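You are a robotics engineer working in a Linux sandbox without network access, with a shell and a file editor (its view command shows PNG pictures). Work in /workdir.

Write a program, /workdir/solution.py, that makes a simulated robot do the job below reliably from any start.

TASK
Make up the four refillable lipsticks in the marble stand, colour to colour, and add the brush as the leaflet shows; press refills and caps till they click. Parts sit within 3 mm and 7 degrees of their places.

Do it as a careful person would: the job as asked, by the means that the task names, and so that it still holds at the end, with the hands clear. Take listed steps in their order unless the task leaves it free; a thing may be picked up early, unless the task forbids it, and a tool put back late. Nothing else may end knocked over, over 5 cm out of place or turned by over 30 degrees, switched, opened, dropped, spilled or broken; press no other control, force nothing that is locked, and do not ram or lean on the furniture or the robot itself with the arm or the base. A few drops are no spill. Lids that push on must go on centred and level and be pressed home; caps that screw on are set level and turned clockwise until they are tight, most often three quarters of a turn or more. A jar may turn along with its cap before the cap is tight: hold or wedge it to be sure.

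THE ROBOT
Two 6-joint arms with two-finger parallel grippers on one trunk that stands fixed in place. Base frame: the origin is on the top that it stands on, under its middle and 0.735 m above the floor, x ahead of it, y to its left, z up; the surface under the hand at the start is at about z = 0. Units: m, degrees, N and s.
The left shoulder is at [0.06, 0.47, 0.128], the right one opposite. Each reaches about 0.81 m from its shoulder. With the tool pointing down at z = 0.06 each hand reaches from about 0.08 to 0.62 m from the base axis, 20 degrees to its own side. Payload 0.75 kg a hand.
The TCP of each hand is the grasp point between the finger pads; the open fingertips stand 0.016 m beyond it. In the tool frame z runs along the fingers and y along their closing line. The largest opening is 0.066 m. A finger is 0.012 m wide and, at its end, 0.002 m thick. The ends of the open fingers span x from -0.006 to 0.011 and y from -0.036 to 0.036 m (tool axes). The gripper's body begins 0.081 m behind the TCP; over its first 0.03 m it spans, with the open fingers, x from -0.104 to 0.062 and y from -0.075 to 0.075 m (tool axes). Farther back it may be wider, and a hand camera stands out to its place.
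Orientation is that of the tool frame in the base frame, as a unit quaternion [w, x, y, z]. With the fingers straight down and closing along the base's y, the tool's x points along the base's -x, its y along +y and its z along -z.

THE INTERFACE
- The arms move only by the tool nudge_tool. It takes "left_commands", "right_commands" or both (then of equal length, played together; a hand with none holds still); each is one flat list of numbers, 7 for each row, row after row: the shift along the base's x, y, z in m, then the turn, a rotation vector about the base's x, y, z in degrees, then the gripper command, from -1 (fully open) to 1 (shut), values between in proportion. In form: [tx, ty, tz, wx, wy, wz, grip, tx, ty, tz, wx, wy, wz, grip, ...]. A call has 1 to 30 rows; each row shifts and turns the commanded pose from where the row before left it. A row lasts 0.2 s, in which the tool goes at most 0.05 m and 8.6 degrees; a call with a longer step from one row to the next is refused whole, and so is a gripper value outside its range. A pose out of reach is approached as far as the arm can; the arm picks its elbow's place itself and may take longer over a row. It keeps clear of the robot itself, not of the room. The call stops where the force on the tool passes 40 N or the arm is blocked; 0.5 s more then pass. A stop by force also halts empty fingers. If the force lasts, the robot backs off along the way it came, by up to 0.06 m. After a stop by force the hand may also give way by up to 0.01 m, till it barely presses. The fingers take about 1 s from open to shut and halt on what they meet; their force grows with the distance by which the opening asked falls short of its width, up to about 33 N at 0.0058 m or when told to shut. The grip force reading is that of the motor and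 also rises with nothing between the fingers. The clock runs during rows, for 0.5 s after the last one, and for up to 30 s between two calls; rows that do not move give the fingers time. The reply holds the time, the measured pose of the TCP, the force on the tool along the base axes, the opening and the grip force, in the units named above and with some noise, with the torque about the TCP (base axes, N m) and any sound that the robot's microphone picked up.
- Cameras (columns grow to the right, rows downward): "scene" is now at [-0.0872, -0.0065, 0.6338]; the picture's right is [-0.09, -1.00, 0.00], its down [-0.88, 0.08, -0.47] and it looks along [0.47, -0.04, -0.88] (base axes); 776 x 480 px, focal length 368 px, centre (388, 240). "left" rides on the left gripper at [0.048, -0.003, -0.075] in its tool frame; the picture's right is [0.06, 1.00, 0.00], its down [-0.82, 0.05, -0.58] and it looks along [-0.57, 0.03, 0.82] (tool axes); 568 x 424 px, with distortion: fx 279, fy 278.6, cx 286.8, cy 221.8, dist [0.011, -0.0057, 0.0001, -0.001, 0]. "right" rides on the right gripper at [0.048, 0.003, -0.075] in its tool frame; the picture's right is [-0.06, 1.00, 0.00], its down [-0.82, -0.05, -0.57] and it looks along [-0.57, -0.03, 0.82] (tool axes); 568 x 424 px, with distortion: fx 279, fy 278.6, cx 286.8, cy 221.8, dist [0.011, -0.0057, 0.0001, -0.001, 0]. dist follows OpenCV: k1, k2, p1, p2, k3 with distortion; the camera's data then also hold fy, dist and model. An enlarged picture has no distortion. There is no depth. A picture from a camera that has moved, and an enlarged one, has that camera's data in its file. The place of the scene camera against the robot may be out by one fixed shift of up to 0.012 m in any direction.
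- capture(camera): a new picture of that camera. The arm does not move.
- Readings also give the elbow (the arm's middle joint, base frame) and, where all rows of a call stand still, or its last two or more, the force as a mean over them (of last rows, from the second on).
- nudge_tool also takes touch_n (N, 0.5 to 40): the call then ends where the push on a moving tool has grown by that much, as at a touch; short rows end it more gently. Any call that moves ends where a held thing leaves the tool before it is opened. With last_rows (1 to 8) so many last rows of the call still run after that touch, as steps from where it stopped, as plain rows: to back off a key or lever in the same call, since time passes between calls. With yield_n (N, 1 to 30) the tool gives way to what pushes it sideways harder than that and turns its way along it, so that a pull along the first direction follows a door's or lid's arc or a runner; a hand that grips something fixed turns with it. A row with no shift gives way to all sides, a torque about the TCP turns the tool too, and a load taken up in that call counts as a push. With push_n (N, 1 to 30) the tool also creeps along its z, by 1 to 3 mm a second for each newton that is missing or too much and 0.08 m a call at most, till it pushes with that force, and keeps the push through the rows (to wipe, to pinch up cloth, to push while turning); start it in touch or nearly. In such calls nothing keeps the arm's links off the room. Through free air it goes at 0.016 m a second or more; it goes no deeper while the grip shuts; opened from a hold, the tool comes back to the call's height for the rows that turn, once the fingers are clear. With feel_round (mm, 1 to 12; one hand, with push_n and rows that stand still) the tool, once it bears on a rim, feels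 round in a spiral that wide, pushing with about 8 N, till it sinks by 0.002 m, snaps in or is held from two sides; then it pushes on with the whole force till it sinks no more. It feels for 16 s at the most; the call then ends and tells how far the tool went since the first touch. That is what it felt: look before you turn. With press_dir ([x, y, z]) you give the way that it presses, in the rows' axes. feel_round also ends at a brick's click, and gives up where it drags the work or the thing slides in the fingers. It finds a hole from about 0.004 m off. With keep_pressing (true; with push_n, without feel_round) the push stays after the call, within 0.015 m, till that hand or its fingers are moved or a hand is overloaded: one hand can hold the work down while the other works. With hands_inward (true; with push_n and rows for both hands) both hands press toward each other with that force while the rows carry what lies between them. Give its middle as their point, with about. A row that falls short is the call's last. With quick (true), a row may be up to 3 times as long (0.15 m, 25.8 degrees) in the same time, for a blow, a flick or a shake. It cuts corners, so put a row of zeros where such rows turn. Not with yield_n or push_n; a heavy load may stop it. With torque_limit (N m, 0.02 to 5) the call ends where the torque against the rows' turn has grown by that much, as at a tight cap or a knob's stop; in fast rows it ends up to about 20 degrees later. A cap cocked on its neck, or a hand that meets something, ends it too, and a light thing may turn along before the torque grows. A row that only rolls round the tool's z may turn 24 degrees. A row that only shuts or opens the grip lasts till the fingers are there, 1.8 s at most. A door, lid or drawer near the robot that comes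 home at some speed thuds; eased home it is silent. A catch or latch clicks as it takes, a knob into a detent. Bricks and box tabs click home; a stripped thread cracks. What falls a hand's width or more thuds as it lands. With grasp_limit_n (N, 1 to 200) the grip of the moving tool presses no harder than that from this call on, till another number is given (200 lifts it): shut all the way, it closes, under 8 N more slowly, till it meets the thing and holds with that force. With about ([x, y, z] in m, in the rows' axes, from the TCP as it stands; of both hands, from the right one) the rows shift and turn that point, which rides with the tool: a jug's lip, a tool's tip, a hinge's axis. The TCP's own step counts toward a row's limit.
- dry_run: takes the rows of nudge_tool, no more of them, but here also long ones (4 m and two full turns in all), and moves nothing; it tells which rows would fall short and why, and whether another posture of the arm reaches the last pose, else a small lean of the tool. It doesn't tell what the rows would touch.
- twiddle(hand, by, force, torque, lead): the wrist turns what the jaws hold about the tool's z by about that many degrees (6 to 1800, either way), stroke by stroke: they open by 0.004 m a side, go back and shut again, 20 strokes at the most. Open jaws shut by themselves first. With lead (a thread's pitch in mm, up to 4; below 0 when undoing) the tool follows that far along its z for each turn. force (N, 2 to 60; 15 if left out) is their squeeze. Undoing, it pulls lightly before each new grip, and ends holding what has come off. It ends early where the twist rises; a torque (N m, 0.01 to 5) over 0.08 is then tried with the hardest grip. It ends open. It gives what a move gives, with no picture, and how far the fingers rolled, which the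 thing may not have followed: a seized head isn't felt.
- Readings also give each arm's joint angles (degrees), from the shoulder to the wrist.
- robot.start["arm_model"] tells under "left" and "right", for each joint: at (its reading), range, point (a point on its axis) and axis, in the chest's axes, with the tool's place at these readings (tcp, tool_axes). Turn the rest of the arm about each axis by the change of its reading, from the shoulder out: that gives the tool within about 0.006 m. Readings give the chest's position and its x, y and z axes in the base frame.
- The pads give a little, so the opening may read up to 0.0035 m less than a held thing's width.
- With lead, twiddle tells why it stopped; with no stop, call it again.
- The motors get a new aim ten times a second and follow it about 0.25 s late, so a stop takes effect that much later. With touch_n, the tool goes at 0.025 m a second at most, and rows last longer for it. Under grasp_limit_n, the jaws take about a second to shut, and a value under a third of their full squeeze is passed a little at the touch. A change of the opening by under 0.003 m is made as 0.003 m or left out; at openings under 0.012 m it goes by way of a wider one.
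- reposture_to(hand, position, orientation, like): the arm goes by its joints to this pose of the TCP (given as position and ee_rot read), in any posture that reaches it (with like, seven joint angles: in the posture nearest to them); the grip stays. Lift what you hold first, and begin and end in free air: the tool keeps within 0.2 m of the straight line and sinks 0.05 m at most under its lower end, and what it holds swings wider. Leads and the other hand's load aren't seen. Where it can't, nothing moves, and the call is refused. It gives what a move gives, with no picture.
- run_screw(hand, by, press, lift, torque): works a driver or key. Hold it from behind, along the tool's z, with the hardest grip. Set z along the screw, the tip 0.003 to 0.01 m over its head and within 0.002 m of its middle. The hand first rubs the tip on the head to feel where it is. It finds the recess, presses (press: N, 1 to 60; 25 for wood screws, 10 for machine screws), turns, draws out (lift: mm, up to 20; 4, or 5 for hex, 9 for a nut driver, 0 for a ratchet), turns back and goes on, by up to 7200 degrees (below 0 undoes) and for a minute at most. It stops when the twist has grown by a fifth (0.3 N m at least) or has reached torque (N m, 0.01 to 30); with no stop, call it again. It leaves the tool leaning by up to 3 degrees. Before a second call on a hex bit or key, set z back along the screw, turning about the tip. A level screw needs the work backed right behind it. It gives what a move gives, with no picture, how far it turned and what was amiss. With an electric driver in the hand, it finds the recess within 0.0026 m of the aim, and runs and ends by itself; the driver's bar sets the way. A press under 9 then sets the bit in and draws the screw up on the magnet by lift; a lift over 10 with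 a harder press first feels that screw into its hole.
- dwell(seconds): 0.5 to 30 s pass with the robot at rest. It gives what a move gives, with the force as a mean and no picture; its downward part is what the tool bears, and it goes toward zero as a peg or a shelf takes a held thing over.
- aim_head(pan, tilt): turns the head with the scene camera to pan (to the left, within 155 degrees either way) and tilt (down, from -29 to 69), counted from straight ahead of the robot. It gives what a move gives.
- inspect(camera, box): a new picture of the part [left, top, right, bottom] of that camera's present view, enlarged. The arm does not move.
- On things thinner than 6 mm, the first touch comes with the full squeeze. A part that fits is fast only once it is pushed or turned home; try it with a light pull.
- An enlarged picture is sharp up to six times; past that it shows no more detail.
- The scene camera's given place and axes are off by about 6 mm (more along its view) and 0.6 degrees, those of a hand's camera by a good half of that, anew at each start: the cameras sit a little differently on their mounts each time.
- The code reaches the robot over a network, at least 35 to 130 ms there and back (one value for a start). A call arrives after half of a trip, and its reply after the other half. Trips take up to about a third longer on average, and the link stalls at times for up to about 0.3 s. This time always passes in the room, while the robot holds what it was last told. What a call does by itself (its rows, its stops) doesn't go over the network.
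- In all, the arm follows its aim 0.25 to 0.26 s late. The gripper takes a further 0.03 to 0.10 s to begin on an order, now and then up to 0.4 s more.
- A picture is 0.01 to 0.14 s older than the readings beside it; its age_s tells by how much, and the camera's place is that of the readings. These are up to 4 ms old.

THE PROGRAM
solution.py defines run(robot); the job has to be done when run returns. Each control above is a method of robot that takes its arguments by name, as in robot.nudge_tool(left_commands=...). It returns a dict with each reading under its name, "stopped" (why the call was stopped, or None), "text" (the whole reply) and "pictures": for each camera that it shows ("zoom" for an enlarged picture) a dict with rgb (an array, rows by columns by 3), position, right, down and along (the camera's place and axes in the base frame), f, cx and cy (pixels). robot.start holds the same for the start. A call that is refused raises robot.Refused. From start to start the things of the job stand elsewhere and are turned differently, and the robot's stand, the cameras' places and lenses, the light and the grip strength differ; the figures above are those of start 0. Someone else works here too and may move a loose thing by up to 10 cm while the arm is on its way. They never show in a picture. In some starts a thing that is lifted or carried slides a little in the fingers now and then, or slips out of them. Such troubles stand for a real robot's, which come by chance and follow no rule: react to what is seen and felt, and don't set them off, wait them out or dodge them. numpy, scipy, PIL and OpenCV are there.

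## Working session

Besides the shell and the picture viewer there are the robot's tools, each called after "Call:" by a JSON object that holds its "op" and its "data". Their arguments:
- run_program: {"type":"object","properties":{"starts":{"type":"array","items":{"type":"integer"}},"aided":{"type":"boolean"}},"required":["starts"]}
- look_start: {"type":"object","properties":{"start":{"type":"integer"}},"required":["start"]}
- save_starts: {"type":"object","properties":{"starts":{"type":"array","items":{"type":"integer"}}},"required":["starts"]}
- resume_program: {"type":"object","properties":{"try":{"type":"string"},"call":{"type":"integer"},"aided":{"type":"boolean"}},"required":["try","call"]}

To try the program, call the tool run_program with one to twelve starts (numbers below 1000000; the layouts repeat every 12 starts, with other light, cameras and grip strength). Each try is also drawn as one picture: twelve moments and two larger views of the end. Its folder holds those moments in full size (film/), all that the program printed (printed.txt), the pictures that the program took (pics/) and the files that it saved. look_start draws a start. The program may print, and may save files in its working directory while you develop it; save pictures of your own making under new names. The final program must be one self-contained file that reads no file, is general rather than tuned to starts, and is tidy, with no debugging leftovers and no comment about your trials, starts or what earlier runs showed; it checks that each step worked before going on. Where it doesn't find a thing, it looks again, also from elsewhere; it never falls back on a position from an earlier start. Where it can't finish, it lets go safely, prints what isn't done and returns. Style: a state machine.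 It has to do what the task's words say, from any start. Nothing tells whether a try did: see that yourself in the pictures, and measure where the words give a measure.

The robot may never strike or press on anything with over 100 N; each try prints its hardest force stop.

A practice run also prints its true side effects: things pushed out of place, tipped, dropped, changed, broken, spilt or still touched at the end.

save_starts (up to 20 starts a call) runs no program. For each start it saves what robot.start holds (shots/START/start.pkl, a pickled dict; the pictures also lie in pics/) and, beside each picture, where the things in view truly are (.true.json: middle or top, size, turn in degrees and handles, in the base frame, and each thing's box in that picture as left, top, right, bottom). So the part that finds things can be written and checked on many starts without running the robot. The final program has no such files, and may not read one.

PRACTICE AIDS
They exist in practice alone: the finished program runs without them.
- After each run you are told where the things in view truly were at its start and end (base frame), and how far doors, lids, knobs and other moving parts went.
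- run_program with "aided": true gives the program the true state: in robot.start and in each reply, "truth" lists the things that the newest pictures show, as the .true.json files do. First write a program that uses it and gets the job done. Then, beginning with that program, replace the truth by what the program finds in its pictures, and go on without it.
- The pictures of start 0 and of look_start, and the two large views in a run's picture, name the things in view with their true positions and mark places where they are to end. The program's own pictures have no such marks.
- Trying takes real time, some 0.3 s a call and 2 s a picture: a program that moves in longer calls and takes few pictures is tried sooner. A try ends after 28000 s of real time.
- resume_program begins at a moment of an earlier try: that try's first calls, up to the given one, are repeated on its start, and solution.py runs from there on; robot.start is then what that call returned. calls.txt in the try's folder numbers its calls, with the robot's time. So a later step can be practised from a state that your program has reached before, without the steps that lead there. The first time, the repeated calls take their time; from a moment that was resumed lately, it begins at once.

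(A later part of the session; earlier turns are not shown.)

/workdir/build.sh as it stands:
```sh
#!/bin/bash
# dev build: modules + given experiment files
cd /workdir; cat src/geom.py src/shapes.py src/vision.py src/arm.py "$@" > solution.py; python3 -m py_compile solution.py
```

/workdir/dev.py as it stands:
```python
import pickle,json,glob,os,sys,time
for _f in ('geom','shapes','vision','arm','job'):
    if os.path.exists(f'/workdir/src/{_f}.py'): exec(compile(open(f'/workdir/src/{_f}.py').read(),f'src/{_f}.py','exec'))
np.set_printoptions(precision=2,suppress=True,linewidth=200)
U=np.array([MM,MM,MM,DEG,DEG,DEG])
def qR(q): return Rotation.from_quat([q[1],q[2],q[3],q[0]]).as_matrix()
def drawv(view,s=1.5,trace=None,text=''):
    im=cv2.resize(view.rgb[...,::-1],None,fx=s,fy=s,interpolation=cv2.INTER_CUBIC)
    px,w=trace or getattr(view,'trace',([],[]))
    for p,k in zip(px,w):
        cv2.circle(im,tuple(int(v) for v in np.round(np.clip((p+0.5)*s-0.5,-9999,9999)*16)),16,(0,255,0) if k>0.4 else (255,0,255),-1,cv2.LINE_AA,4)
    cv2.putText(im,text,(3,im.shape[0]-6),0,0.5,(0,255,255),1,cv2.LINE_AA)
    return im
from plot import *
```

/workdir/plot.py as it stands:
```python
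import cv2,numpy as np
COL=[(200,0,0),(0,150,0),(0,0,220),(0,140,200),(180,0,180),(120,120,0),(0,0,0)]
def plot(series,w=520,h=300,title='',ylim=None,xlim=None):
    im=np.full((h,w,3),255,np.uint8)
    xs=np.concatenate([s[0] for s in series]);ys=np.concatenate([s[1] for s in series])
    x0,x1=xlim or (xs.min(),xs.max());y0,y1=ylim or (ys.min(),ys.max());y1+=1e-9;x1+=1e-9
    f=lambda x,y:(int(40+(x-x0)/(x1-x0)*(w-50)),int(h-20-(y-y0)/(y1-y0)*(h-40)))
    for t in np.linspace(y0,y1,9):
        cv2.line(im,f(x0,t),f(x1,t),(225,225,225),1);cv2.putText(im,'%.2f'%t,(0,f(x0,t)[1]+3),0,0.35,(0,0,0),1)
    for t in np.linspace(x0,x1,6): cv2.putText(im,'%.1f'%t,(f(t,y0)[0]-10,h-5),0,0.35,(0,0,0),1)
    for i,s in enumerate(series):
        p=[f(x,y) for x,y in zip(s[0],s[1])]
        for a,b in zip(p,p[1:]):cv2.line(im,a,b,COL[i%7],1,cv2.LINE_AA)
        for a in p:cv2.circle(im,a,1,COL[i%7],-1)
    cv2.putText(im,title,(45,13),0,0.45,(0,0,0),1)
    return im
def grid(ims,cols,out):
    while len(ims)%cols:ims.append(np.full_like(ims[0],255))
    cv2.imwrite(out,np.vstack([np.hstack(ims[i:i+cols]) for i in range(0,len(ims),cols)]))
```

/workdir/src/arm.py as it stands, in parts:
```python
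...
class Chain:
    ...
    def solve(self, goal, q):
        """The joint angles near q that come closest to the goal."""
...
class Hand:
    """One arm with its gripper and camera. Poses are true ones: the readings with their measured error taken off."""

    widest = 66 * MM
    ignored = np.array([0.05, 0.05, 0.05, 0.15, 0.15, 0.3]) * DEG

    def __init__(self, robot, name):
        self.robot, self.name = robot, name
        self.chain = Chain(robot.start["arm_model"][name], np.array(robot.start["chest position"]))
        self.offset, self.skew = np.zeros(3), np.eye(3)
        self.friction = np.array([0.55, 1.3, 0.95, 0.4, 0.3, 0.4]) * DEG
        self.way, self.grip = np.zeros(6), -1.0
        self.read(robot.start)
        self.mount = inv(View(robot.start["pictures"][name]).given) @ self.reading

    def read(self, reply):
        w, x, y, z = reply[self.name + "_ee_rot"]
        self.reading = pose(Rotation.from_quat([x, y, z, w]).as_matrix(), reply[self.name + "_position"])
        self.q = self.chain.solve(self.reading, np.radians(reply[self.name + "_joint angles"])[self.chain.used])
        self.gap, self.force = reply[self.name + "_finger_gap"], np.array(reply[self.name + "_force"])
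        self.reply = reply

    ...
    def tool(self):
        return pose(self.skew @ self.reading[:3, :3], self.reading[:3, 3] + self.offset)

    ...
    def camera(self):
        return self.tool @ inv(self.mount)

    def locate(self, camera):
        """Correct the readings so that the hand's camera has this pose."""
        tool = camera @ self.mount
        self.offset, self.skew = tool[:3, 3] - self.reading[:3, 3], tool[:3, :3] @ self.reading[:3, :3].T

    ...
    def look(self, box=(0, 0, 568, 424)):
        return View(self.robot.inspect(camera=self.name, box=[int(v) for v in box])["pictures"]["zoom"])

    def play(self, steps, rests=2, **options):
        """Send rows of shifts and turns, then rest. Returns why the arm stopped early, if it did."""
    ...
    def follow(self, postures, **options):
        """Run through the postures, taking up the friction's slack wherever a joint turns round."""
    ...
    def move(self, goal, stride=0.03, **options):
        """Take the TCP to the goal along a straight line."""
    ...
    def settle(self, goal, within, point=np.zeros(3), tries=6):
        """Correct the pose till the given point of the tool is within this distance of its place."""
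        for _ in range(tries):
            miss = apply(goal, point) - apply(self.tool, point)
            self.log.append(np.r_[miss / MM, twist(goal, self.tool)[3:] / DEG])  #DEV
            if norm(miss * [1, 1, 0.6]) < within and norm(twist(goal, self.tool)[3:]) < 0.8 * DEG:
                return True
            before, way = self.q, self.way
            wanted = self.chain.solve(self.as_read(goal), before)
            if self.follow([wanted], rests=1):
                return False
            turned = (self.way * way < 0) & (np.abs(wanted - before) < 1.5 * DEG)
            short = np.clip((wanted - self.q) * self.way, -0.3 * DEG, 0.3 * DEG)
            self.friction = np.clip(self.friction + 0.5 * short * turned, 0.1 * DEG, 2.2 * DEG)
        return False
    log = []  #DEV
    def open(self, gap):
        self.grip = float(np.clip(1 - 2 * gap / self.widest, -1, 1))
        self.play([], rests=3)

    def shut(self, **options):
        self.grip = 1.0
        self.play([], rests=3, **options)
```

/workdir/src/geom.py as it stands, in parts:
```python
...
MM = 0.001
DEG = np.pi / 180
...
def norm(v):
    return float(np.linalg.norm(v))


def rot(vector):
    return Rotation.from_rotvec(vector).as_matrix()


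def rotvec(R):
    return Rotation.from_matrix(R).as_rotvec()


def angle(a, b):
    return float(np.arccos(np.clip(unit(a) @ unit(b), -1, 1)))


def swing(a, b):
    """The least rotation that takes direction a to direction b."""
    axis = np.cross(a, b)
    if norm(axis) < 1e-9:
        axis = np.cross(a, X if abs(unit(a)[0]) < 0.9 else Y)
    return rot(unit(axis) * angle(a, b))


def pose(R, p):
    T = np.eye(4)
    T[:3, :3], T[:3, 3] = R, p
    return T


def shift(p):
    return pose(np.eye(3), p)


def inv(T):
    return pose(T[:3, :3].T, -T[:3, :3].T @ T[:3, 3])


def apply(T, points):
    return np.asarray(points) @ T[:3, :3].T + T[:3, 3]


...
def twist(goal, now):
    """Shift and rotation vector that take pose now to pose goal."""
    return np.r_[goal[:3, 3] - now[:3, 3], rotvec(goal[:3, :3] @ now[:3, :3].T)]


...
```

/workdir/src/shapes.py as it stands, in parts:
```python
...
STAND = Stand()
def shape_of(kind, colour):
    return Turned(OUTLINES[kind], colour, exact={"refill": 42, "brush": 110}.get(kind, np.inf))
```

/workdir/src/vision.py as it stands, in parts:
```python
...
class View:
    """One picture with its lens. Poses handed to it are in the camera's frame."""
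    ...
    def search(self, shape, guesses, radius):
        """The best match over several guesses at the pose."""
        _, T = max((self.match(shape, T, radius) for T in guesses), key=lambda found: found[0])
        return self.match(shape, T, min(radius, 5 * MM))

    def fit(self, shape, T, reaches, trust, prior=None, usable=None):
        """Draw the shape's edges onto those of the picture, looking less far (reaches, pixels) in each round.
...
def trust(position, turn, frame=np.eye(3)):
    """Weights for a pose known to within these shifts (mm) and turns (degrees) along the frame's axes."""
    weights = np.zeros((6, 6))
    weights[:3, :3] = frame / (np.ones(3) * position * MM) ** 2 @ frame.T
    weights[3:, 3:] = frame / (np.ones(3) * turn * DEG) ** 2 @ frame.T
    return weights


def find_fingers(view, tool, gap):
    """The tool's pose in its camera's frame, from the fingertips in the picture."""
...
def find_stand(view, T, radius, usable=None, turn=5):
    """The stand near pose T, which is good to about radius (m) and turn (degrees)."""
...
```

View /workdir/v/a.png

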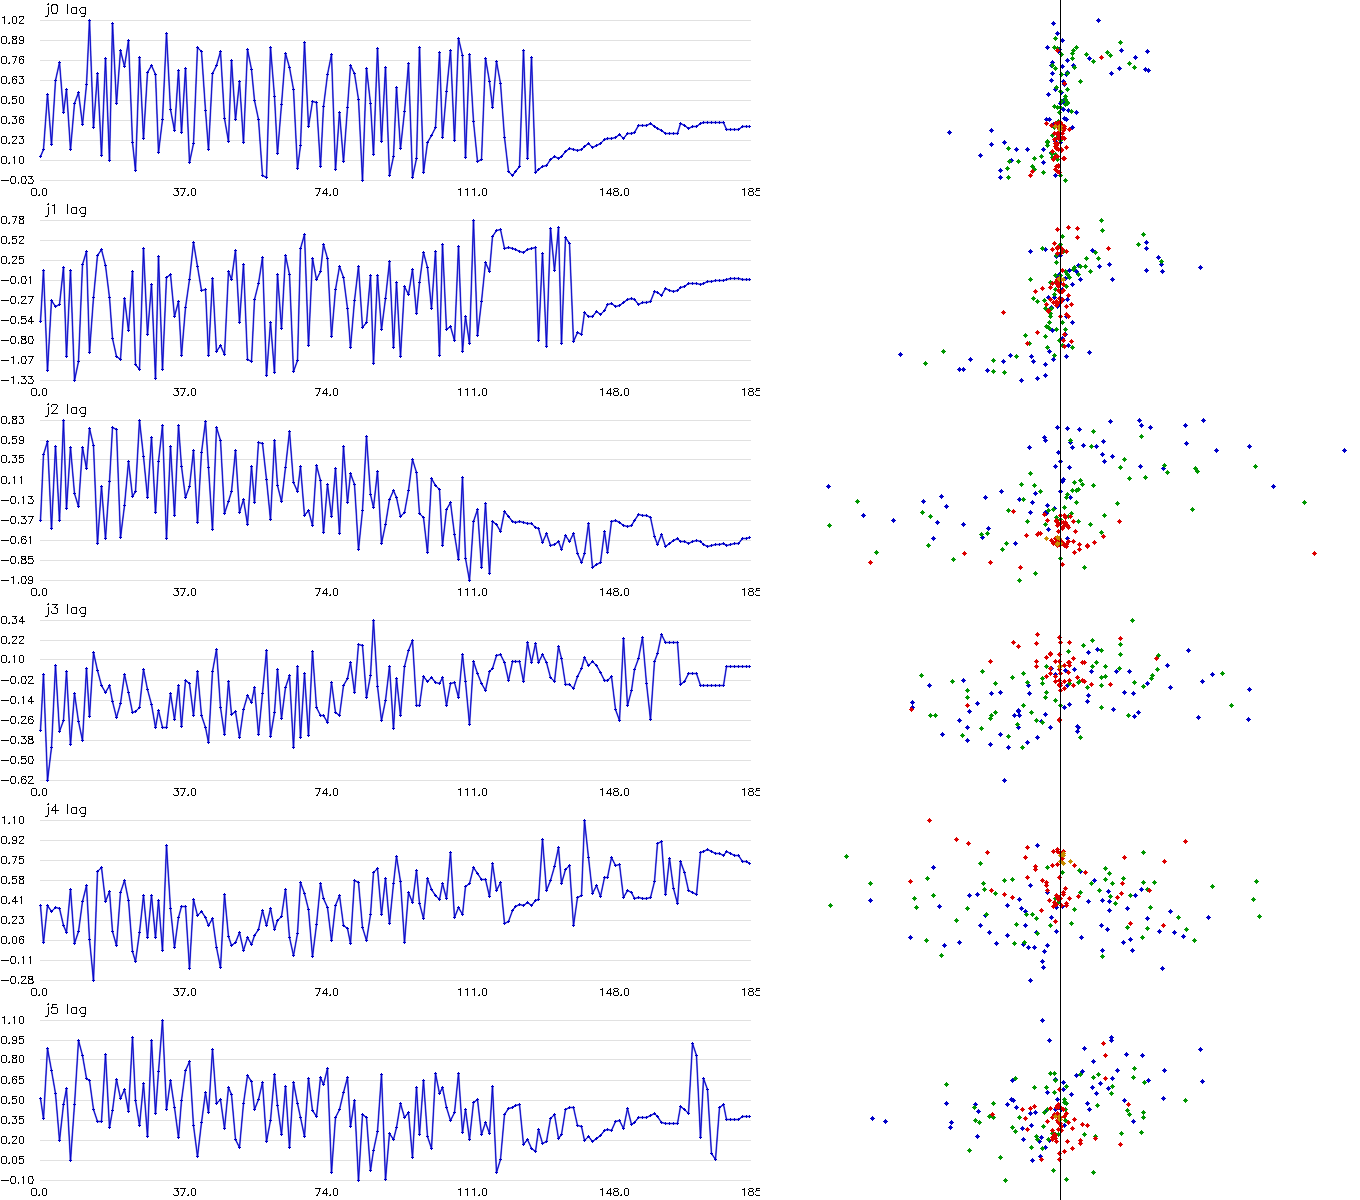

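```bash
cd /workdir && cat > an8.py <<'E'
from dev import *
o=pickle.load(open('runs/009_start0/id.pkl','rb'))
c,q=o[:,:6],o[:,6:];dc=np.diff(c,axis=0);dq=np.diff(q,axis=0)
print(np.c_[dc,dq][119:180])
for a,b in ((0,59),(60,119)):
    A=np.c_[dc,np.sign(dc)][a:b];
    W=np.linalg.lstsq(A,dq[a:b],rcond=None)[0];print(W.T,(dq[a:b]-A@W).std(0))
E
python3 an8.py
```

```text
[[-0.12  0.    0.    0.    0.    0.    0.02 -0.01  0.08 -0.   -0.07 -0.09]
 [-0.35  0.    0.    0.    0.    0.    0.01  0.24 -0.23  0.04  0.35 -0.34]
 [-0.35  0.    0.    0.    0.    0.   -0.14 -0.01  0.05  0.11 -0.02 -0.05]
 [-0.18  0.    0.    0.    0.    0.   -0.15  0.01  0.07 -0.12 -0.09 -0.01]
 [ 0.02  0.    0.    0.    0.    0.   -0.01  0.01  0.02 -0.   -0.03 -0.01]
 [ 0.02  0.    0.    0.    0.    0.   -0.01  0.03 -0.02 -0.   -0.02 -0.01]
 [ 0.74  0.    0.    0.    0.    0.   -0.01  0.01  0.01  0.12  0.01  0.3 ]
 [-0.68  0.    0.    0.    0.    0.    0.02 -0.04  0.02 -0.23 -0.03 -0.04]
 [ 0.87  0.    0.    0.    0.    0.    0.21 -0.01  0.    0.12  0.03  0.06]
 [-0.76  0.    0.    0.    0.    0.   -0.   -0.01  0.04 -0.12 -0.05  0.02]
 [ 0.   -1.21  0.    0.    0.    0.   -0.02  0.02  0.01  0.11 -0.01 -0.16]
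 [ 0.    1.14  0.    0.    0.    0.   -0.02 -0.01  0.17 -0.05 -0.52  0.1 ]
 [ 0.   -1.22  0.    0.    0.    0.   -0.01  0.02 -0.11  0.05  0.45 -0.02]
 [ 0.    1.65  0.    0.    0.    0.   -0.03  0.09  0.14  0.09 -0.09 -0.17]
 [ 0.   -0.54  0.    0.    0.    0.   -0.02  0.01 -0.    0.02 -0.12 -0.03]
 [ 0.    0.6   0.    0.    0.    0.    0.02  0.04 -0.04 -0.21 -0.16  0.18]
 [ 0.   -1.69  0.    0.    0.    0.   -0.01 -0.16  0.1   0.07  0.31 -0.03]
 [ 0.    1.48  0.    0.    0.    0.   -0.04  0.09 -0.17  0.16 -0.12 -0.19]
 [ 0.   -0.1   0.    0.    0.    0.   -0.02 -0.03  0.07 -0.   -0.04 -0.02]
 [ 0.   -1.24  0.    0.    0.    0.    0.01  0.06 -0.1   0.02  0.52  0.  ]
 [ 0.    0.   -0.73  0.    0.    0.    0.01 -0.11 -0.48 -0.07 -0.24  0.14]
 [ 0.    0.   -1.05  0.    0.    0.   -0.01  0.02 -0.95 -0.05 -0.02  0.01]
 [ 0.    0.    1.38  0.    0.    0.   -0.02 -0.28  1.27 -0.07 -0.65  0.1 ]
 [ 0.    0.    0.35  0.    0.    0.   -0.02  0.04 -0.01  0.05  0.32 -0.03]
 [ 0.    0.   -0.72  0.    0.    0.    0.03  0.   -0.2  -0.02  0.31  0.04]
 [ 0.    0.    0.05  0.    0.    0.   -0.02 -0.06  0.01  0.02 -0.07 -0.02]
 [ 0.    0.   -0.33  0.    0.    0.   -0.01  0.03 -0.35  0.04  0.09 -0.02]
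 [ 0.    0.    0.36  0.    0.    0.   -0.03 -0.06 -0.01  0.05 -0.16 -0.04]
 [ 0.    0.   -0.17  0.    0.    0.   -0.01 -0.07  0.07 -0.   -0.   -0.01]
 [ 0.    0.    0.66  0.    0.    0.    0.   -0.01  0.3  -0.02 -0.17  0.01]
 [ 0.    0.    0.   -0.94  0.    0.   -0.01  0.03 -0.02 -0.74  0.07 -0.06]
 [ 0.    0.    0.   -0.07  0.    0.   -0.01 -0.02  0.03 -0.   -0.01 -0.01]
 [ 0.    0.    0.    0.8   0.    0.    0.02 -0.03  0.04  0.3   0.29  0.06]
 [ 0.    0.    0.   -0.87  0.    0.   -0.03 -0.05  0.02 -0.46 -0.06 -0.15]
 [ 0.    0.    0.    0.09  0.    0.   -0.   -0.   -0.01  0.    0.02  0.11]
 [ 0.    0.    0.    0.12  0.    0.   -0.01  0.01 -0.06 -0.    0.05 -0.01]
 [ 0.    0.    0.    0.55  0.    0.   -0.04  0.06 -0.08  0.48 -0.   -0.04]
 [ 0.    0.    0.    0.13  0.    0.   -0.   -0.02  0.02 -0.    0.   -0.  ]
 [ 0.    0.    0.   -0.28  0.    0.    0.    0.    0.    0.    0.    0.  ]
 [ 0.    0.    0.   -0.22  0.    0.   -0.01 -0.02  0.03 -0.   -0.01 -0.01]
 [ 0.    0.    0.    0.   -0.61  0.    0.02 -0.12  0.22 -0.35 -0.75 -0.01]
 [ 0.    0.    0.    0.   -0.13  0.    0.01  0.    0.1  -0.05 -0.46  0.02]
 [ 0.    0.    0.    0.    0.65  0.    0.02  0.04 -0.11 -0.11  0.63  0.04]
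 [ 0.    0.    0.    0.   -0.74  0.    0.01 -0.09  0.14  0.05 -0.28  0.  ]
 [ 0.    0.    0.    0.    0.32  0.    0.    0.02 -0.03  0.    0.01  0.  ]
 [ 0.    0.    0.    0.   -0.23  0.    0.    0.01 -0.04  0.    0.03  0.  ]
 [ 0.    0.    0.    0.   -0.09  0.   -0.   -0.01 -0.02  0.    0.03 -0.  ]
 [ 0.    0.    0.    0.    0.88  0.   -0.07 -0.05  0.04  0.25  0.52 -0.13]
 [ 0.    0.    0.    0.    0.03  0.    0.01 -0.01 -0.   -0.02  0.13  0.02]
 [ 0.    0.    0.    0.   -0.5   0.    0.02 -0.04  0.02 -0.05 -0.34  0.03]
 [ 0.    0.    0.    0.    0.    0.75 -0.01 -0.   -0.02  0.    0.02  0.22]
 [ 0.    0.    0.    0.    0.    0.14 -0.   -0.   -0.01  0.    0.02  0.23]
 [ 0.    0.    0.    0.    0.   -0.66 -0.02  0.02  0.01  0.07 -0.36 -0.04]
 [ 0.    0.    0.    0.    0.    0.67 -0.   -0.02  0.03  0.   -0.01  0.23]
 [ 0.    0.    0.    0.    0.   -0.08 -0.   -0.02  0.03 -0.   -0.01 -0.  ]
 [ 0.    0.    0.    0.    0.   -0.48 -0.   -0.   -0.01  0.    0.02 -0.  ]
 [ 0.    0.    0.    0.    0.   -0.05 -0.   -0.   -0.01  0.    0.02 -0.  ]
 [ 0.    0.    0.    0.    0.    0.39  0.    0.    0.    0.    0.    0.  ]
 [ 0.    0.    0.    0.    0.    0.36 -0.   -0.   -0.01  0.    0.02  0.34]
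 [ 0.    0.    0.    0.    0.   -0.03  0.05 -0.01  0.02 -0.12 -0.03  0.07]
 [ 0.    0.    0.    0.    0.    0.   -0.   -0.   -0.01  0.    0.02 -0.  ]]
[[ 0.31  0.03  0.03 -0.12  0.05  0.12 -0.03 -0.   -0.    0.04 -0.03 -0.04]
 [-0.    0.2   0.01  0.04  0.03 -0.09  0.   -0.03  0.01  0.04 -0.04  0.02]
 [-0.02 -0.06  0.47  0.01  0.   -0.14  0.05  0.06 -0.12 -0.04 -0.02  0.03]
 [-0.13 -0.05 -0.09  0.71 -0.   -0.06  0.05  0.01  0.06  0.    0.01  0.  ]
 [ 0.07 -0.09  0.04  0.17  0.74  0.12 -0.06  0.02  0.01  0.04 -0.03 -0.04]
 [ 0.03  0.06 -0.05 -0.06  0.22  0.45  0.03 -0.04  0.02  0.01 -0.12  0.  ]] [0.12 0.18 0.26 0.16 0.24 0.19]
[[ 0.23 -0.02 -0.05  0.05  0.05  0.06 -0.04  0.01  0.03 -0.   -0.02 -0.01]
 [ 0.    0.14 -0.12 -0.08  0.03 -0.11 -0.02 -0.02  0.1   0.01 -0.05  0.05]
 [ 0.11 -0.04  0.55  0.17  0.01 -0.02 -0.07  0.07 -0.1  -0.13  0.03 -0.03]
 [-0.02 -0.07  0.02  0.71 -0.01  0.02  0.    0.03  0.06 -0.05 -0.02 -0.02]
 [-0.02 -0.05 -0.11 -0.    0.94 -0.09 -0.   -0.03  0.04  0.04 -0.08  0.04]
 [ 0.13 -0.   -0.13  0.24  0.15  0.55  0.   -0.01  0.05 -0.05 -0.04 -0.05]] [0.09 0.13 0.23 0.15 0.22 0.16]
```

```bash
cd /workdir && python3 - <<'E'
import re
s=open('src/arm.py').read()
s=s.replace("np.array([0.55, 1.3, 0.95, 0.4, 0.3, 0.4]) * DEG","np.array([0.62, 1.35, 0.85, 0.2, 0.1, 0.35]) * DEG")
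s=s.replace("""            turned = (self.way * way < 0) & (np.abs(wanted - before) < 1.5 * DEG)
            short = np.clip((wanted - self.q) * self.way, -0.3 * DEG, 0.3 * DEG)
            self.friction = np.clip(self.friction + 0.5 * short * turned, 0.1 * DEG, 2.2 * DEG)
""","""            turned = (self.way * way < 0) & (np.abs(wanted - before) < 1.5 * DEG)
            short = np.clip((wanted - self.q) * self.way, -0.3 * DEG, 0.3 * DEG)
            self.friction[:3] = np.clip(self.friction + 0.4 * short * turned, 0.3 * DEG, 2 * DEG)[:3]
""")
s=s.replace("ignored = np.array([0.05, 0.05, 0.05, 0.15, 0.15, 0.3]) * DEG","ignored = np.array([0.06, 0.1, 0.1, 0.08, 0.08, 0.5]) * DEG")
s=s.replace("norm(twist(goal, self.tool)[3:]) < 0.8 * DEG","angle(goal[:3, 2], self.tool[:3, 2]) < DEG")
open('src/arm.py','w').write(s)
E
python3 - <<'E'
import json
t=json.load(open('/workdir/shots/0/pics/000_scene.true.json'))
for k,v in t.items():
    if k!='things': print(k,str(v)[:300])
for x in t['things'][:8]: print(x)
E
cat > e.py <<'E'

import pickle
np.set_printoptions(precision=2,suppress=True,linewidth=200)
U=np.array([MM,MM,MM,DEG,DEG,DEG])
DOWN=np.diag([-1.,1,-1])
PICS=[]
def snap(H,tag,box=(0,0,568,424)):
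    r=H.robot.inspect(camera=H.name,box=list(box));PICS.append((tag,H.name,r['pictures']['zoom'],H.tool,H.mount,H.gap,r.get('truth')));pickle.dump(PICS,open('pics.pkl','wb'))
    return View(r['pictures']['zoom'])
def say(H,tag): 
    extra=[l for l in H.reply['text'].split('\n') if not any(l.startswith(k) for k in('clock','left_','right_','chest','head'))]
    print(tag,H.tool[:3,3]/MM,'F',H.force,'gap %.1f'%(H.gap/MM),H.reply[H.name+'_gripper_force'],H.reply['stopped'],extra)
def run(robot):
    tr=robot.start['truth']
    th=[t for t in tr if t['name']=='marble stand'][0]
    Ts=pose(rot(Z*th['yaw']*DEG),[*th['centre'][:2],0.026])
    L,R=Hand(robot,'left'),Hand(robot,'right')
    Rd=rot(Z*(th['yaw']+90)*DEG)@DOWN
    park={L:pose(DOWN,[0.3,0.3,0.2]),R:pose(DOWN,[0.3,-0.3,0.2])}
    for H in (L,R): H.move(park[H])
    for H in (L,R):
        H.mount,sh=find_fingers(H.look([130,100,430,324]),H.mount,H.gap);print('mount',sh)
        H.move(pose(Rd,Ts[:3,3]+[0,0,0.10]))
        T,sh=find_stand(H.look(),inv(H.camera)@Ts,30*MM);H.locate(Ts@inv(T));print('stand',sh,H.offset/MM,rotvec(H.skew)/DEG)
        H.move(park[H])
    socket=apply(Ts,STAND.sockets[1])
    for H,kind,name,idx,grasp,rim in ((L,'case','lipstick case',1,32,0),(R,'refill','lipstick refill',1,41,17),(L,'cap','refill case cap',1,38,51)):
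        c=[t for t in tr if t['name']==name][idx];shape=shape_of(kind,1)
        P=pose(np.eye(3),[*c['centre'][:2],0.004])
        H.open(2*shape.radius+0.02)
        H.move(pose(Rd,P[:3,3]+[0,0,0.13]))
        for up in (0.05,0.022):
            H.move(pose(Rd,P[:3,3]+Z*(grasp*MM+up)))
            v=snap(H,kind+' above');back=inv(H.camera)
            sc,T=v.search(shape,[back@P],20*MM)
            T,sh=v.fit(shape,T,(6,4,2.5,2),trust([20,20,3],1,back[:3,:3]),prior=back@P)
            new=H.camera@T;print(kind,'found %.2f %.2f'%(sc,sh),twist(new,P)/U);P=pose(np.eye(3),new[:3,3])
        G=pose(Rd,P[:3,3]+Z*grasp*MM)
        H.move(G,stride=0.01);H.settle(G,1.2*MM);say(H,'at');snap(H,kind+' around')
        H.shut();say(H,'shut');held=inv(H.tool)@P
        H.move(shift([0,0,0.1])@G);say(H,'lifted')
        v=snap(H,kind+' held');snap(H,kind+' heldz',(170,110,410,290))
        T,sh=v.fit(shape,H.mount@held,(6,4,2.5,2),trust([4,1,4],[1,5,1],H.mount[:3,:3]));print('held %.2f'%sh,twist(inv(H.mount)@T,held)/U);held=inv(H.mount)@T
        def goal(z):
            Rt=swing(Rd@held[:3,2],Z)@Rd
            return pose(Rt,socket+Z*z*MM-Rt@held[:3,3])
        H.move(goal(rim+45))
        for z in (rim+20,rim+5):
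            H.move(goal(z),stride=0.01)
            v=snap(H,kind+' hover');T,sh=find_stand(v,inv(H.camera)@Ts,8*MM);o=H.offset;H.locate(Ts@inv(T));print('stand %.2f'%sh,(H.offset-o)/MM)
        H.log.clear();print('settle',H.settle(goal(z),0.8*MM,held[:3,3]),len(H.log),H.log[-1])
        end={'case':-20,'refill':-55,'cap':-35}[kind]
        d=(apply(H.tool,held[:3,3])[2]-0.026)/MM
        while z>end:
            z-=4
            T=H.reading;q=H.chain.solve(shift([0,0,-0.004])@T,H.q)
            H.follow([q],rests=2)
            print('  cmd',z,'foot',(apply(H.tool,held[:3,3])-socket)/MM,end=' ');say(H,'')
            if H.reply['stopped'] or H.force[2]>30:break
        snap(H,kind+' pressed')
        H.play([np.r_[0,0,0.004,0,0,0]]*int(max(0,(apply(H.tool,held[:3,3])[2]-0.026)/MM-z)/4));say(H,'relaxed')
        H.open(2*shape.radius+0.01);say(H,'open')
        H.move(shift([0,0,0.05])@H.tool,stride=0.01);snap(H,kind+' after');H.move(shift([0,0,0.03])@H.tool)
        H.move(park[H])
E
./build.sh e.py
```

```text
time_s 0.0
{'name': 'marble stand', 'centre': [0.15, -0.011, 0.013], 'size': [0.25, 0.07, 0.026], 'yaw': -98.0, 'tilt': 0, 'foot_top_z': [0.0, 0.026], 'box': [308, 262, 453, 311]}
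{'name': 'lipstick case', 'centre': [0.058, 0.287, 0.019], 'size': [0.024, 0.024, 0.03], 'yaw': -88.0, 'tilt': 0, 'foot_top_z': [0.004, 0.034], 'box': [190, 344, 213, 363]}
{'name': 'lipstick case', 'centre': [0.123, 0.197, 0.019], 'size': [0.024, 0.024, 0.03], 'yaw': -88.0, 'tilt': 0, 'foot_top_z': [0.004, 0.034], 'box': [252, 300, 271, 319]}
{'name': 'lipstick case', 'centre': [0.059, 0.202, 0.019], 'size': [0.024, 0.024, 0.03], 'yaw': -88.0, 'tilt': 0, 'foot_top_z': [0.004, 0.034], 'box': [245, 338, 265, 357]}
{'name': 'lipstick case', 'centre': [0.118, 0.284, 0.019], 'size': [0.024, 0.024, 0.03], 'yaw': -88.0, 'tilt': 0, 'foot_top_z': [0.004, 0.034], 'box': [197, 307, 219, 326]}
{'name': 'short lip brush', 'centre': [0.225, -0.282, 0.017], 'size': [0.01, 0.01, 0.126], 'yaw': -10.0, 'tilt': 90, 'foot_top_z': [0.011, 0.023], 'box': [486, 231, 553, 240]}
{'name': 'lipstick refill', 'centre': [0.154, -0.234, 0.032], 'size': [0.017, 0.017, 0.056], 'yaw': -100.0, 'tilt': 0, 'foot_top_z': [0.004, 0.06], 'box': [498, 261, 514, 279]}
{'name': 'refill case cap', 'centre': [0.241, 0.203, 0.028], 'size': [0.024, 0.024, 0.047], 'yaw': -88.0, 'tilt': 0, 'foot_top_z': [0.004, 0.051], 'box': [250, 235, 271, 257]}
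```

Call:
{"op": "run_program", "data": {"starts": [0], "aided": true}}

```text
start 0: the program ran to its end; ended at 161 s after 132 calls; force stops 0; side effects: none; picture: runs/010_start0/film.png
truly, at the start (base frame, m): marble stand middle [0.15, -0.011, 0.013], turned -98.0 degrees; lipstick case middle [0.058, 0.287, 0.019], turned -88.0 degrees; lipstick case middle [0.123, 0.197, 0.019], turned -88.0 degrees; lipstick case middle [0.059, 0.202, 0.019], turned -88.0 degrees; lipstick case middle [0.118, 0.284, 0.019], turned -88.0 degrees; short lip brush middle [0.225, -0.282, 0.017], turned -10.0 degrees; lipstick refill middle [0.154, -0.234, 0.032], turned -100.0 degrees; refill case cap middle [0.241, 0.203, 0.028], turned -88.0 degrees; lipstick refill middle [0.07, -0.219, 0.032], turned -50.0 degrees; refill case cap middle [0.18, 0.293, 0.028], turned -88.0 degrees; lipstick refill middle [0.156, -0.306, 0.032], turned 0.0 degrees; refill case cap middle [0.242, 0.289, 0.028], turned -88.0 degrees; lipstick refill middle [0.072, -0.29, 0.032], turned 50.0 degrees; refill case cap middle [0.181, 0.207, 0.028], turned -88.0 degrees; refill leaflet middle [0.523, 0.021, 0.133], turned -94.0 degrees; case tray middle [0.15, 0.246, 0.008], turned -88.0 degrees
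truly, at the end (base frame, m): marble stand middle [0.15, -0.011, 0.013], turned -98.0 degrees; lipstick case middle [0.058, 0.287, 0.019], turned -88.0 degrees; lipstick case middle [0.162, 0.034, 0.029], turned -95.0 degrees; lipstick case middle [0.059, 0.202, 0.019], turned -88.0 degrees; lipstick case middle [0.118, 0.284, 0.019], turned -88.0 degrees; short lip brush middle [0.226, -0.282, 0.017], turned -10.0 degrees; lipstick refill middle [0.154, -0.235, 0.032], turned -100.0 degrees; refill case cap middle [0.241, 0.203, 0.028], turned -88.0 degrees; refill case cap middle [0.162, 0.034, 0.068], turned -83.0 degrees; lipstick refill middle [0.156, -0.307, 0.032], turned 0.0 degrees; refill case cap middle [0.242, 0.289, 0.028], turned -88.0 degrees; lipstick refill middle [0.073, -0.292, 0.032], turned 50.0 degrees; refill case cap middle [0.181, 0.207, 0.028], turned -88.0 degrees; case tray middle [0.149, 0.246, 0.008], turned -88.0 degrees; refill tray middle [0.138, -0.268, 0.009], turned -100.0 degrees; refill leaflet middle [0.523, 0.021, 0.133], turned -94.0 degrees
p 22.4 32.8 None ["left joints allow a turn about the tool's z of: [240.0, -100.0]"]
  cmd 24 foot [-0.21  0.23 25.71]  [163.24  34.06  88.16] F [0.3 1.1 1.7] gap 22.4 33.2 None ["left joints allow a turn about the tool's z of: [240.0, -100.0]"]
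  cmd 20 foot [ 0.35 -0.82 25.01]  [163.74  33.16  87.46] F [ 0.4 -0.7  7.6] gap 22.4 32.6 None ["left joints allow a turn about the tool's z of: [240.0, -100.0]"]
  cmd 16 foot [ 0.44 -1.84 24.31]  [163.84  32.36  86.76] F [ 0.3 -0.5 11.3] gap 22.4 32.9 None ["left joints allow a turn about the tool's z of: [240.0, -100.0]"]
  cmd 12 foot [ 0.9  -1.72 23.51]  [164.24  32.56  85.96] F [ 0.2  1.  15.3] gap 22.4 33.1 None ["left joints allow a turn about the tool's z of: [240.0, -100.0]", 'heard: snap']
  cmd 8 foot [ 1.06 -2.14 23.21]  [164.34  32.36  85.66] F [-0.3  1.8 18.9] gap 22.4 32.7 None ["left joints allow a turn about the tool's z of: [240.0, -100.0]"]
  cmd 4 foot [ 1.46 -2.38 21.81]  [164.74  32.26  84.26] F [-0.4  4.3 21.3] gap 22.4 33.2 None ["left joints allow a turn about the tool's z of: [240.0, -100.0]"]
  cmd 0 foot [ 1.55 -2.36 19.82]  [164.84  32.36  82.26] F [-0.6  4.5 21.7] gap 22.4 32.9 None ["left joints allow a turn about the tool's z of: [240.0, -100.0]"]
  cmd -4 foot [ 1.73 -1.99 15.11]  [164.94  32.66  77.56] F [-0.1  5.  21.9] gap 22.4 33.4 None ["left joints allow a turn about the tool's z of: [240.0, -100.0]"]
  cmd -8 foot [ 2.03 -2.26 10.72]  [165.24  32.46  73.16] F [-0.1  4.8 21.6] gap 22.4 33.0 None ["left joints allow a turn about the tool's z of: [240.0, -100.0]"]
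  cmd -12 foot [ 2.33 -2.06  7.32]  [165.54  32.66  69.76] F [-0.4  4.9 22.2] gap 22.4 32.8 None ["left joints allow a turn about the tool's z of: [240.0, -100.0]"]
  cmd -16 foot [ 2.13 -1.96  3.72]  [165.34  32.76  66.16] F [-0.9  6.3 22.1] gap 22.4 33.0 None ["left joints allow a turn about the tool's z of: [240.0, -100.0]"]
  cmd -20 foot [ 2.33 -2.26  2.82]  [165.54  32.46  65.26] F [-0.6  6.2 28.7] gap 22.4 32.8 None ["left joints allow a turn about the tool's z of: [240.0, -100.0]"]
  cmd -24 foot [ 2.42 -2.44  2.72]  [165.64  32.36  65.16] F [-0.9  7.7 33.6] gap 22.4 33.0 None ["left joints allow a turn about the tool's z of: [240.0, -100.0]"]
relaxed [165.34  34.76  65.56] F [ 0.1 -0.3  3.6] gap 22.4 32.9 None ["left joints allow a turn about the tool's z of: [240.0, -100.0]"]
open [164.84  35.36  64.36] F [ 0.7 -1.   2.4] gap 34.2 0.0 None ["left joints allow a turn about the tool's z of: [240.0, -100.0]"]
```

```bash
cd /workdir && sed 's/"left joints allow[^"]*"//; s/"right joints allow[^"]*"//' runs/010_start0/printed.txt | cut -c1-150; python3 - <<'E'
from dev import *
P=pickle.load(open('runs/010_start0/pics.pkl','rb'))
ims=[]
for p in P:
    im=cv2.resize(p[2]['rgb'][...,::-1],(398,297),interpolation=cv2.INTER_AREA);cv2.putText(im,p[0],(3,15),0,0.5,(0,0,255),1);ims.append(im)
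grid(ims,5,'v/a.png')
E
```

```text
mount 1.0
stand 0.6855983772819473 [-7.71 -1.86  4.81] [-2.9   4.02  0.91]
mount 1.0
stand 0.8417849898580122 [ 2.68 -1.36  0.28] [-0.89 -0.64  3.71]
case found 0.67 0.80 [ 4.93 -1.16 -0.33 -1.06  0.51  0.  ]
case found 0.73 0.84 [-1.43  0.41  1.3  -1.01  0.12 -0.  ]
at [127.19 196.34  37.81] F [ 0.6 -1.2  2.1] gap 44.2 0.0 None []
shut [127.19 196.34  37.51] F [ 1.6 -1.6  7.1] gap 22.7 32.9 None []
lifted [126.09 195.74 135.51] F [-0.8  1.3 -2.7] gap 22.7 33.4 None []
held 0.76 [ 0.68  0.1  -1.08  0.48  0.36 -0.  ]
stand 0.71 [-0.58  0.31 -2.11]
stand 0.64 [ 0.72  0.18 -0.08]
settle True 2 [-0.14  0.45 -0.37  0.   -0.22  0.05]
  cmd 1 foot [ 0.82 -1.41  2.36]  [164.23  32.23  59.83] F [ 0.7 -0.5  1.9] gap 22.7 32.7 None []
  cmd -3 foot [ 0.52 -1.38 -1.14]  [163.93  32.33  56.33] F [ 1.2 -1.2  2. ] gap 22.7 33.1 None []
  cmd -7 foot [ 0.62 -1.21 -3.24]  [164.03  32.43  54.23] F [0.  0.2 7.4] gap 22.7 32.9 None []
  cmd -11 foot [ 0.56 -1.01 -3.44]  [164.03  32.63  54.03] F [ 0.3  0.8 12.6] gap 22.7 32.7 None []
  cmd -15 foot [ 0.61 -0.84 -3.64]  [164.03  32.93  53.83] F [ 0.1  4.4 17.3] gap 22.7 33.1 None []
  cmd -19 foot [  0.46  -0.55 -13.74]  [163.93  33.03  43.73] F [-0.2  1.1  9.9] gap 22.7 33.0 None []
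  cmd -23 foot [  0.46  -0.55 -13.74]  [163.93  33.03  43.73] F [-1.4  3.6 16.2] gap 22.7 33.0 None []
relaxed [163.93  33.03  43.73] F [0.2 1.2 3. ] gap 22.7 33.1 None []
open [163.63  33.23  43.23] F [0.3 0.7 2.3] gap 33.6 0.1 None []
refill found 0.66 0.74 [-0.35  0.8  -0.51 -0.42 -0.84 -0.  ]
refill found 0.66 0.73 [ 0.82  0.12 -0.82 -0.03 -1.28  0.  ]
at [  69.98 -217.56   43.48] F [-1.5  0.4  1.8] gap 37.1 0.0 None []
shut [  69.88 -218.76   42.28] F [-0.5  1.8  4.7] gap 15.4 32.9 None []
lifted [  71.18 -217.26  143.48] F [ 0.6  0.3 -3.4] gap 15.4 33.1 None []
held 0.82 [-0.37 -0.97  0.07  0.12 -1.82  0.  ]
stand 0.80 [-0.35 -0.06 -0.07]
stand 0.81 [0.04 0.09 0.12]
settle True 6 [ 0.35 -0.13 -0.15 -0.09 -0.08 -0.31]
  cmd 18 foot [-0.75 -1.5  17.95]  [162.07  32.46  83.63] F [ 0.3 -2.2  0.4] gap 15.4 32.8 None []
  cmd 14 foot [-0.55 -0.27 15.65]  [162.27  33.46  81.33] F [-0.7  0.9  1.4] gap 15.4 33.7 None []
  cmd 10 foot [-0.35 -0.27 11.55]  [162.47  33.46  77.23] F [0.3 1.4 2.3] gap 15.4 32.8 None []
  cmd 6 foot [-0.35 -0.34  7.55]  [162.47  33.46  73.23] F [0.3 0.6 1.5] gap 15.4 33.1 None []
  cmd 2 foot [-0.25 -0.77  3.95]  [162.57  32.96  69.63] F [-0.6  2.4  1.2] gap 15.4 33.0 None []
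  cmd -2 foot [ 0.26 -0.01  2.25]  [163.07  33.56  67.93] F [0.6 1.6 7.6] gap 15.4 32.8 None []
  cmd -6 foot [0.45 0.65 1.95]  [163.17  34.06  67.63] F [ 0.3  0.7 11.6] gap 15.4 33.2 None []
  cmd -10 foot [0.45 1.39 1.75]  [163.17  34.56  67.43] F [ 0.1  0.2 15.1] gap 15.4 33.1 None []
  cmd -14 foot [0.76 1.25 0.75]  [163.47  34.26  66.43] F [-0.8 -1.  16.6] gap 15.4 32.9 None [, 'heard: snap']
  cmd -18 foot [0.87 1.4  0.66]  [163.57  34.26  66.33] F [ 0.  -2.8 19.8] gap 15.4 33.3 None []
  cmd -22 foot [ 0.39  1.99 -0.04]  [163.17  34.76  65.63] F [-1.7 -3.7 23.2] gap 15.4 33.1 None []
  cmd -26 foot [ 0.39  1.97 -1.44]  [163.17  34.66  64.23] F [-1.3 -7.  22.7] gap 15.4 32.7 None []
  cmd -30 foot [ 0.28  2.02 -4.74]  [162.97  34.56  60.93] F [-2.6 -7.4 24.6] gap 15.4 32.8 None []
  cmd -34 foot [ 0.38  2.02 -5.04]  [163.07  34.56  60.63] F [-2.3 -6.8 29.6] gap 15.4 32.7 None []
  cmd -38 foot [ 0.38  2.18 -5.13]  [163.07  34.56  60.53] F [-0.8 -8.2 33.5] gap 15.4 33.1 None []
relaxed [162.87  33.06  60.93] F [-1.4 -2.4  1.2] gap 15.4 33.0 None []
open [162.97  30.86  60.73] F [-1.2 -3.8  3. ] gap 27.2 0.1 None []
cap found 0.67 0.40 [ 4.26  3.94  6.08 -0.34  0.08  0.  ]
cap found 0.68 0.37 [-0.94 -0.83  0.75 -0.56 -0.12 -0.  ]
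at [183.23 296.73  48.23] F [ 0.1 -0.6  2.2] gap 43.8 0.1 None []
shut [183.43 297.03  47.63] F [ 1.5 -1.7  4.9] gap 22.4 33.1 None []
lifted [183.03 296.33 148.13] F [-0.6 -0.3 -2.7] gap 22.4 32.7 None []
held 0.41 [ 0.52  1.18 -0.33 -0.46 -0.82 -0.01]
stand 0.72 [-0.87  0.1   1.09]
stand 0.72 [-0.43 -0.37 -0.25]
settle True 3 [-0.43  0.13  1.    0.08  0.1  -0.35]
  cmd 52 foot [-0.15 -0.3  52.11]  [163.24  33.46 114.56] F [ 0.6 -2.1  1.4] gap 22.4 33.2 None []
  cmd 48 foot [-0.25 -0.17 49.31]  [163.14  33.66 111.76] F [ 0.  -0.4  1.8] gap 22.4 33.2 None []
  cmd 44 foot [-0.01 -0.6  45.91]  [163.44  33.16 108.36] F [ 0.9 -1.5  1.4] gap 22.4 32.7 None []
  cmd 40 foot [-0.11 -0.4  41.81]  [163.34  33.36 104.26] F [-0.5 -1.3  1.7] gap 22.4 33.3 None []
  cmd 36 foot [ 0.09 -0.5  38.11]  [163.54  33.26 100.56] F [-0.2 -1.   1.1] gap 22.4 33.4 None []
  cmd 32 foot [-0.31 -0.3  33.41]  [163.14  33.46  95.86] F [ 0.  -2.5  2.4] gap 22.4 33.3 None []
  cmd 28 foot [-0.01 -0.27 29.61]  [163.44  33.56  92.06] F [ 0.5 -1.   2. ] gap 22.4 32.8 None []
  cmd 24 foot [-0.21  0.23 25.71]  [163.24  34.06  88.16] F [0.3 1.1 1.7] gap 22.4 33.2 None []
  cmd 20 foot [ 0.35 -0.82 25.01]  [163.74  33.16  87.46] F [ 0.4 -0.7  7.6] gap 22.4 32.6 None []
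  cmd 16 foot [ 0.44 -1.84 24.31]  [163.84  32.36  86.76] F [ 0.3 -0.5 11.3] gap 22.4 32.9 None []
  cmd 12 foot [ 0.9  -1.72 23.51]  [164.24  32.56  85.96] F [ 0.2  1.  15.3] gap 22.4 33.1 None [, 'heard: snap']
  cmd 8 foot [ 1.06 -2.14 23.21]  [164.34  32.36  85.66] F [-0.3  1.8 18.9] gap 22.4 32.7 None []
  cmd 4 foot [ 1.46 -2.38 21.81]  [164.74  32.26  84.26] F [-0.4  4.3 21.3] gap 22.4 33.2 None []
  cmd 0 foot [ 1.55 -2.36 19.82]  [164.84  32.36  82.26] F [-0.6  4.5 21.7] gap 22.4 32.9 None []
  cmd -4 foot [ 1.73 -1.99 15.11]  [164.94  32.66  77.56] F [-0.1  5.  21.9] gap 22.4 33.4 None []
  cmd -8 foot [ 2.03 -2.26 10.72]  [165.24  32.46  73.16] F [-0.1  4.8 21.6] gap 22.4 33.0 None []
  cmd -12 foot [ 2.33 -2.06  7.32]  [165.54  32.66  69.76] F [-0.4  4.9 22.2] gap 22.4 32.8 None []
  cmd -16 foot [ 2.13 -1.96  3.72]  [165.34  32.76  66.16] F [-0.9  6.3 22.1] gap 22.4 33.0 None []
  cmd -20 foot [ 2.33 -2.26  2.82]  [165.54  32.46  65.26] F [-0.6  6.2 28.7] gap 22.4 32.8 None []
  cmd -24 foot [ 2.42 -2.44  2.72]  [165.64  32.36  65.16] F [-0.9  7.7 33.6] gap 22.4 33.0 None []
relaxed [165.34  34.76  65.56] F [ 0.1 -0.3  3.6] gap 22.4 32.9 None []
open [164.84  35.36  64.36] F [ 0.7 -1.   2.4] gap 34.2 0.0 None []
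```

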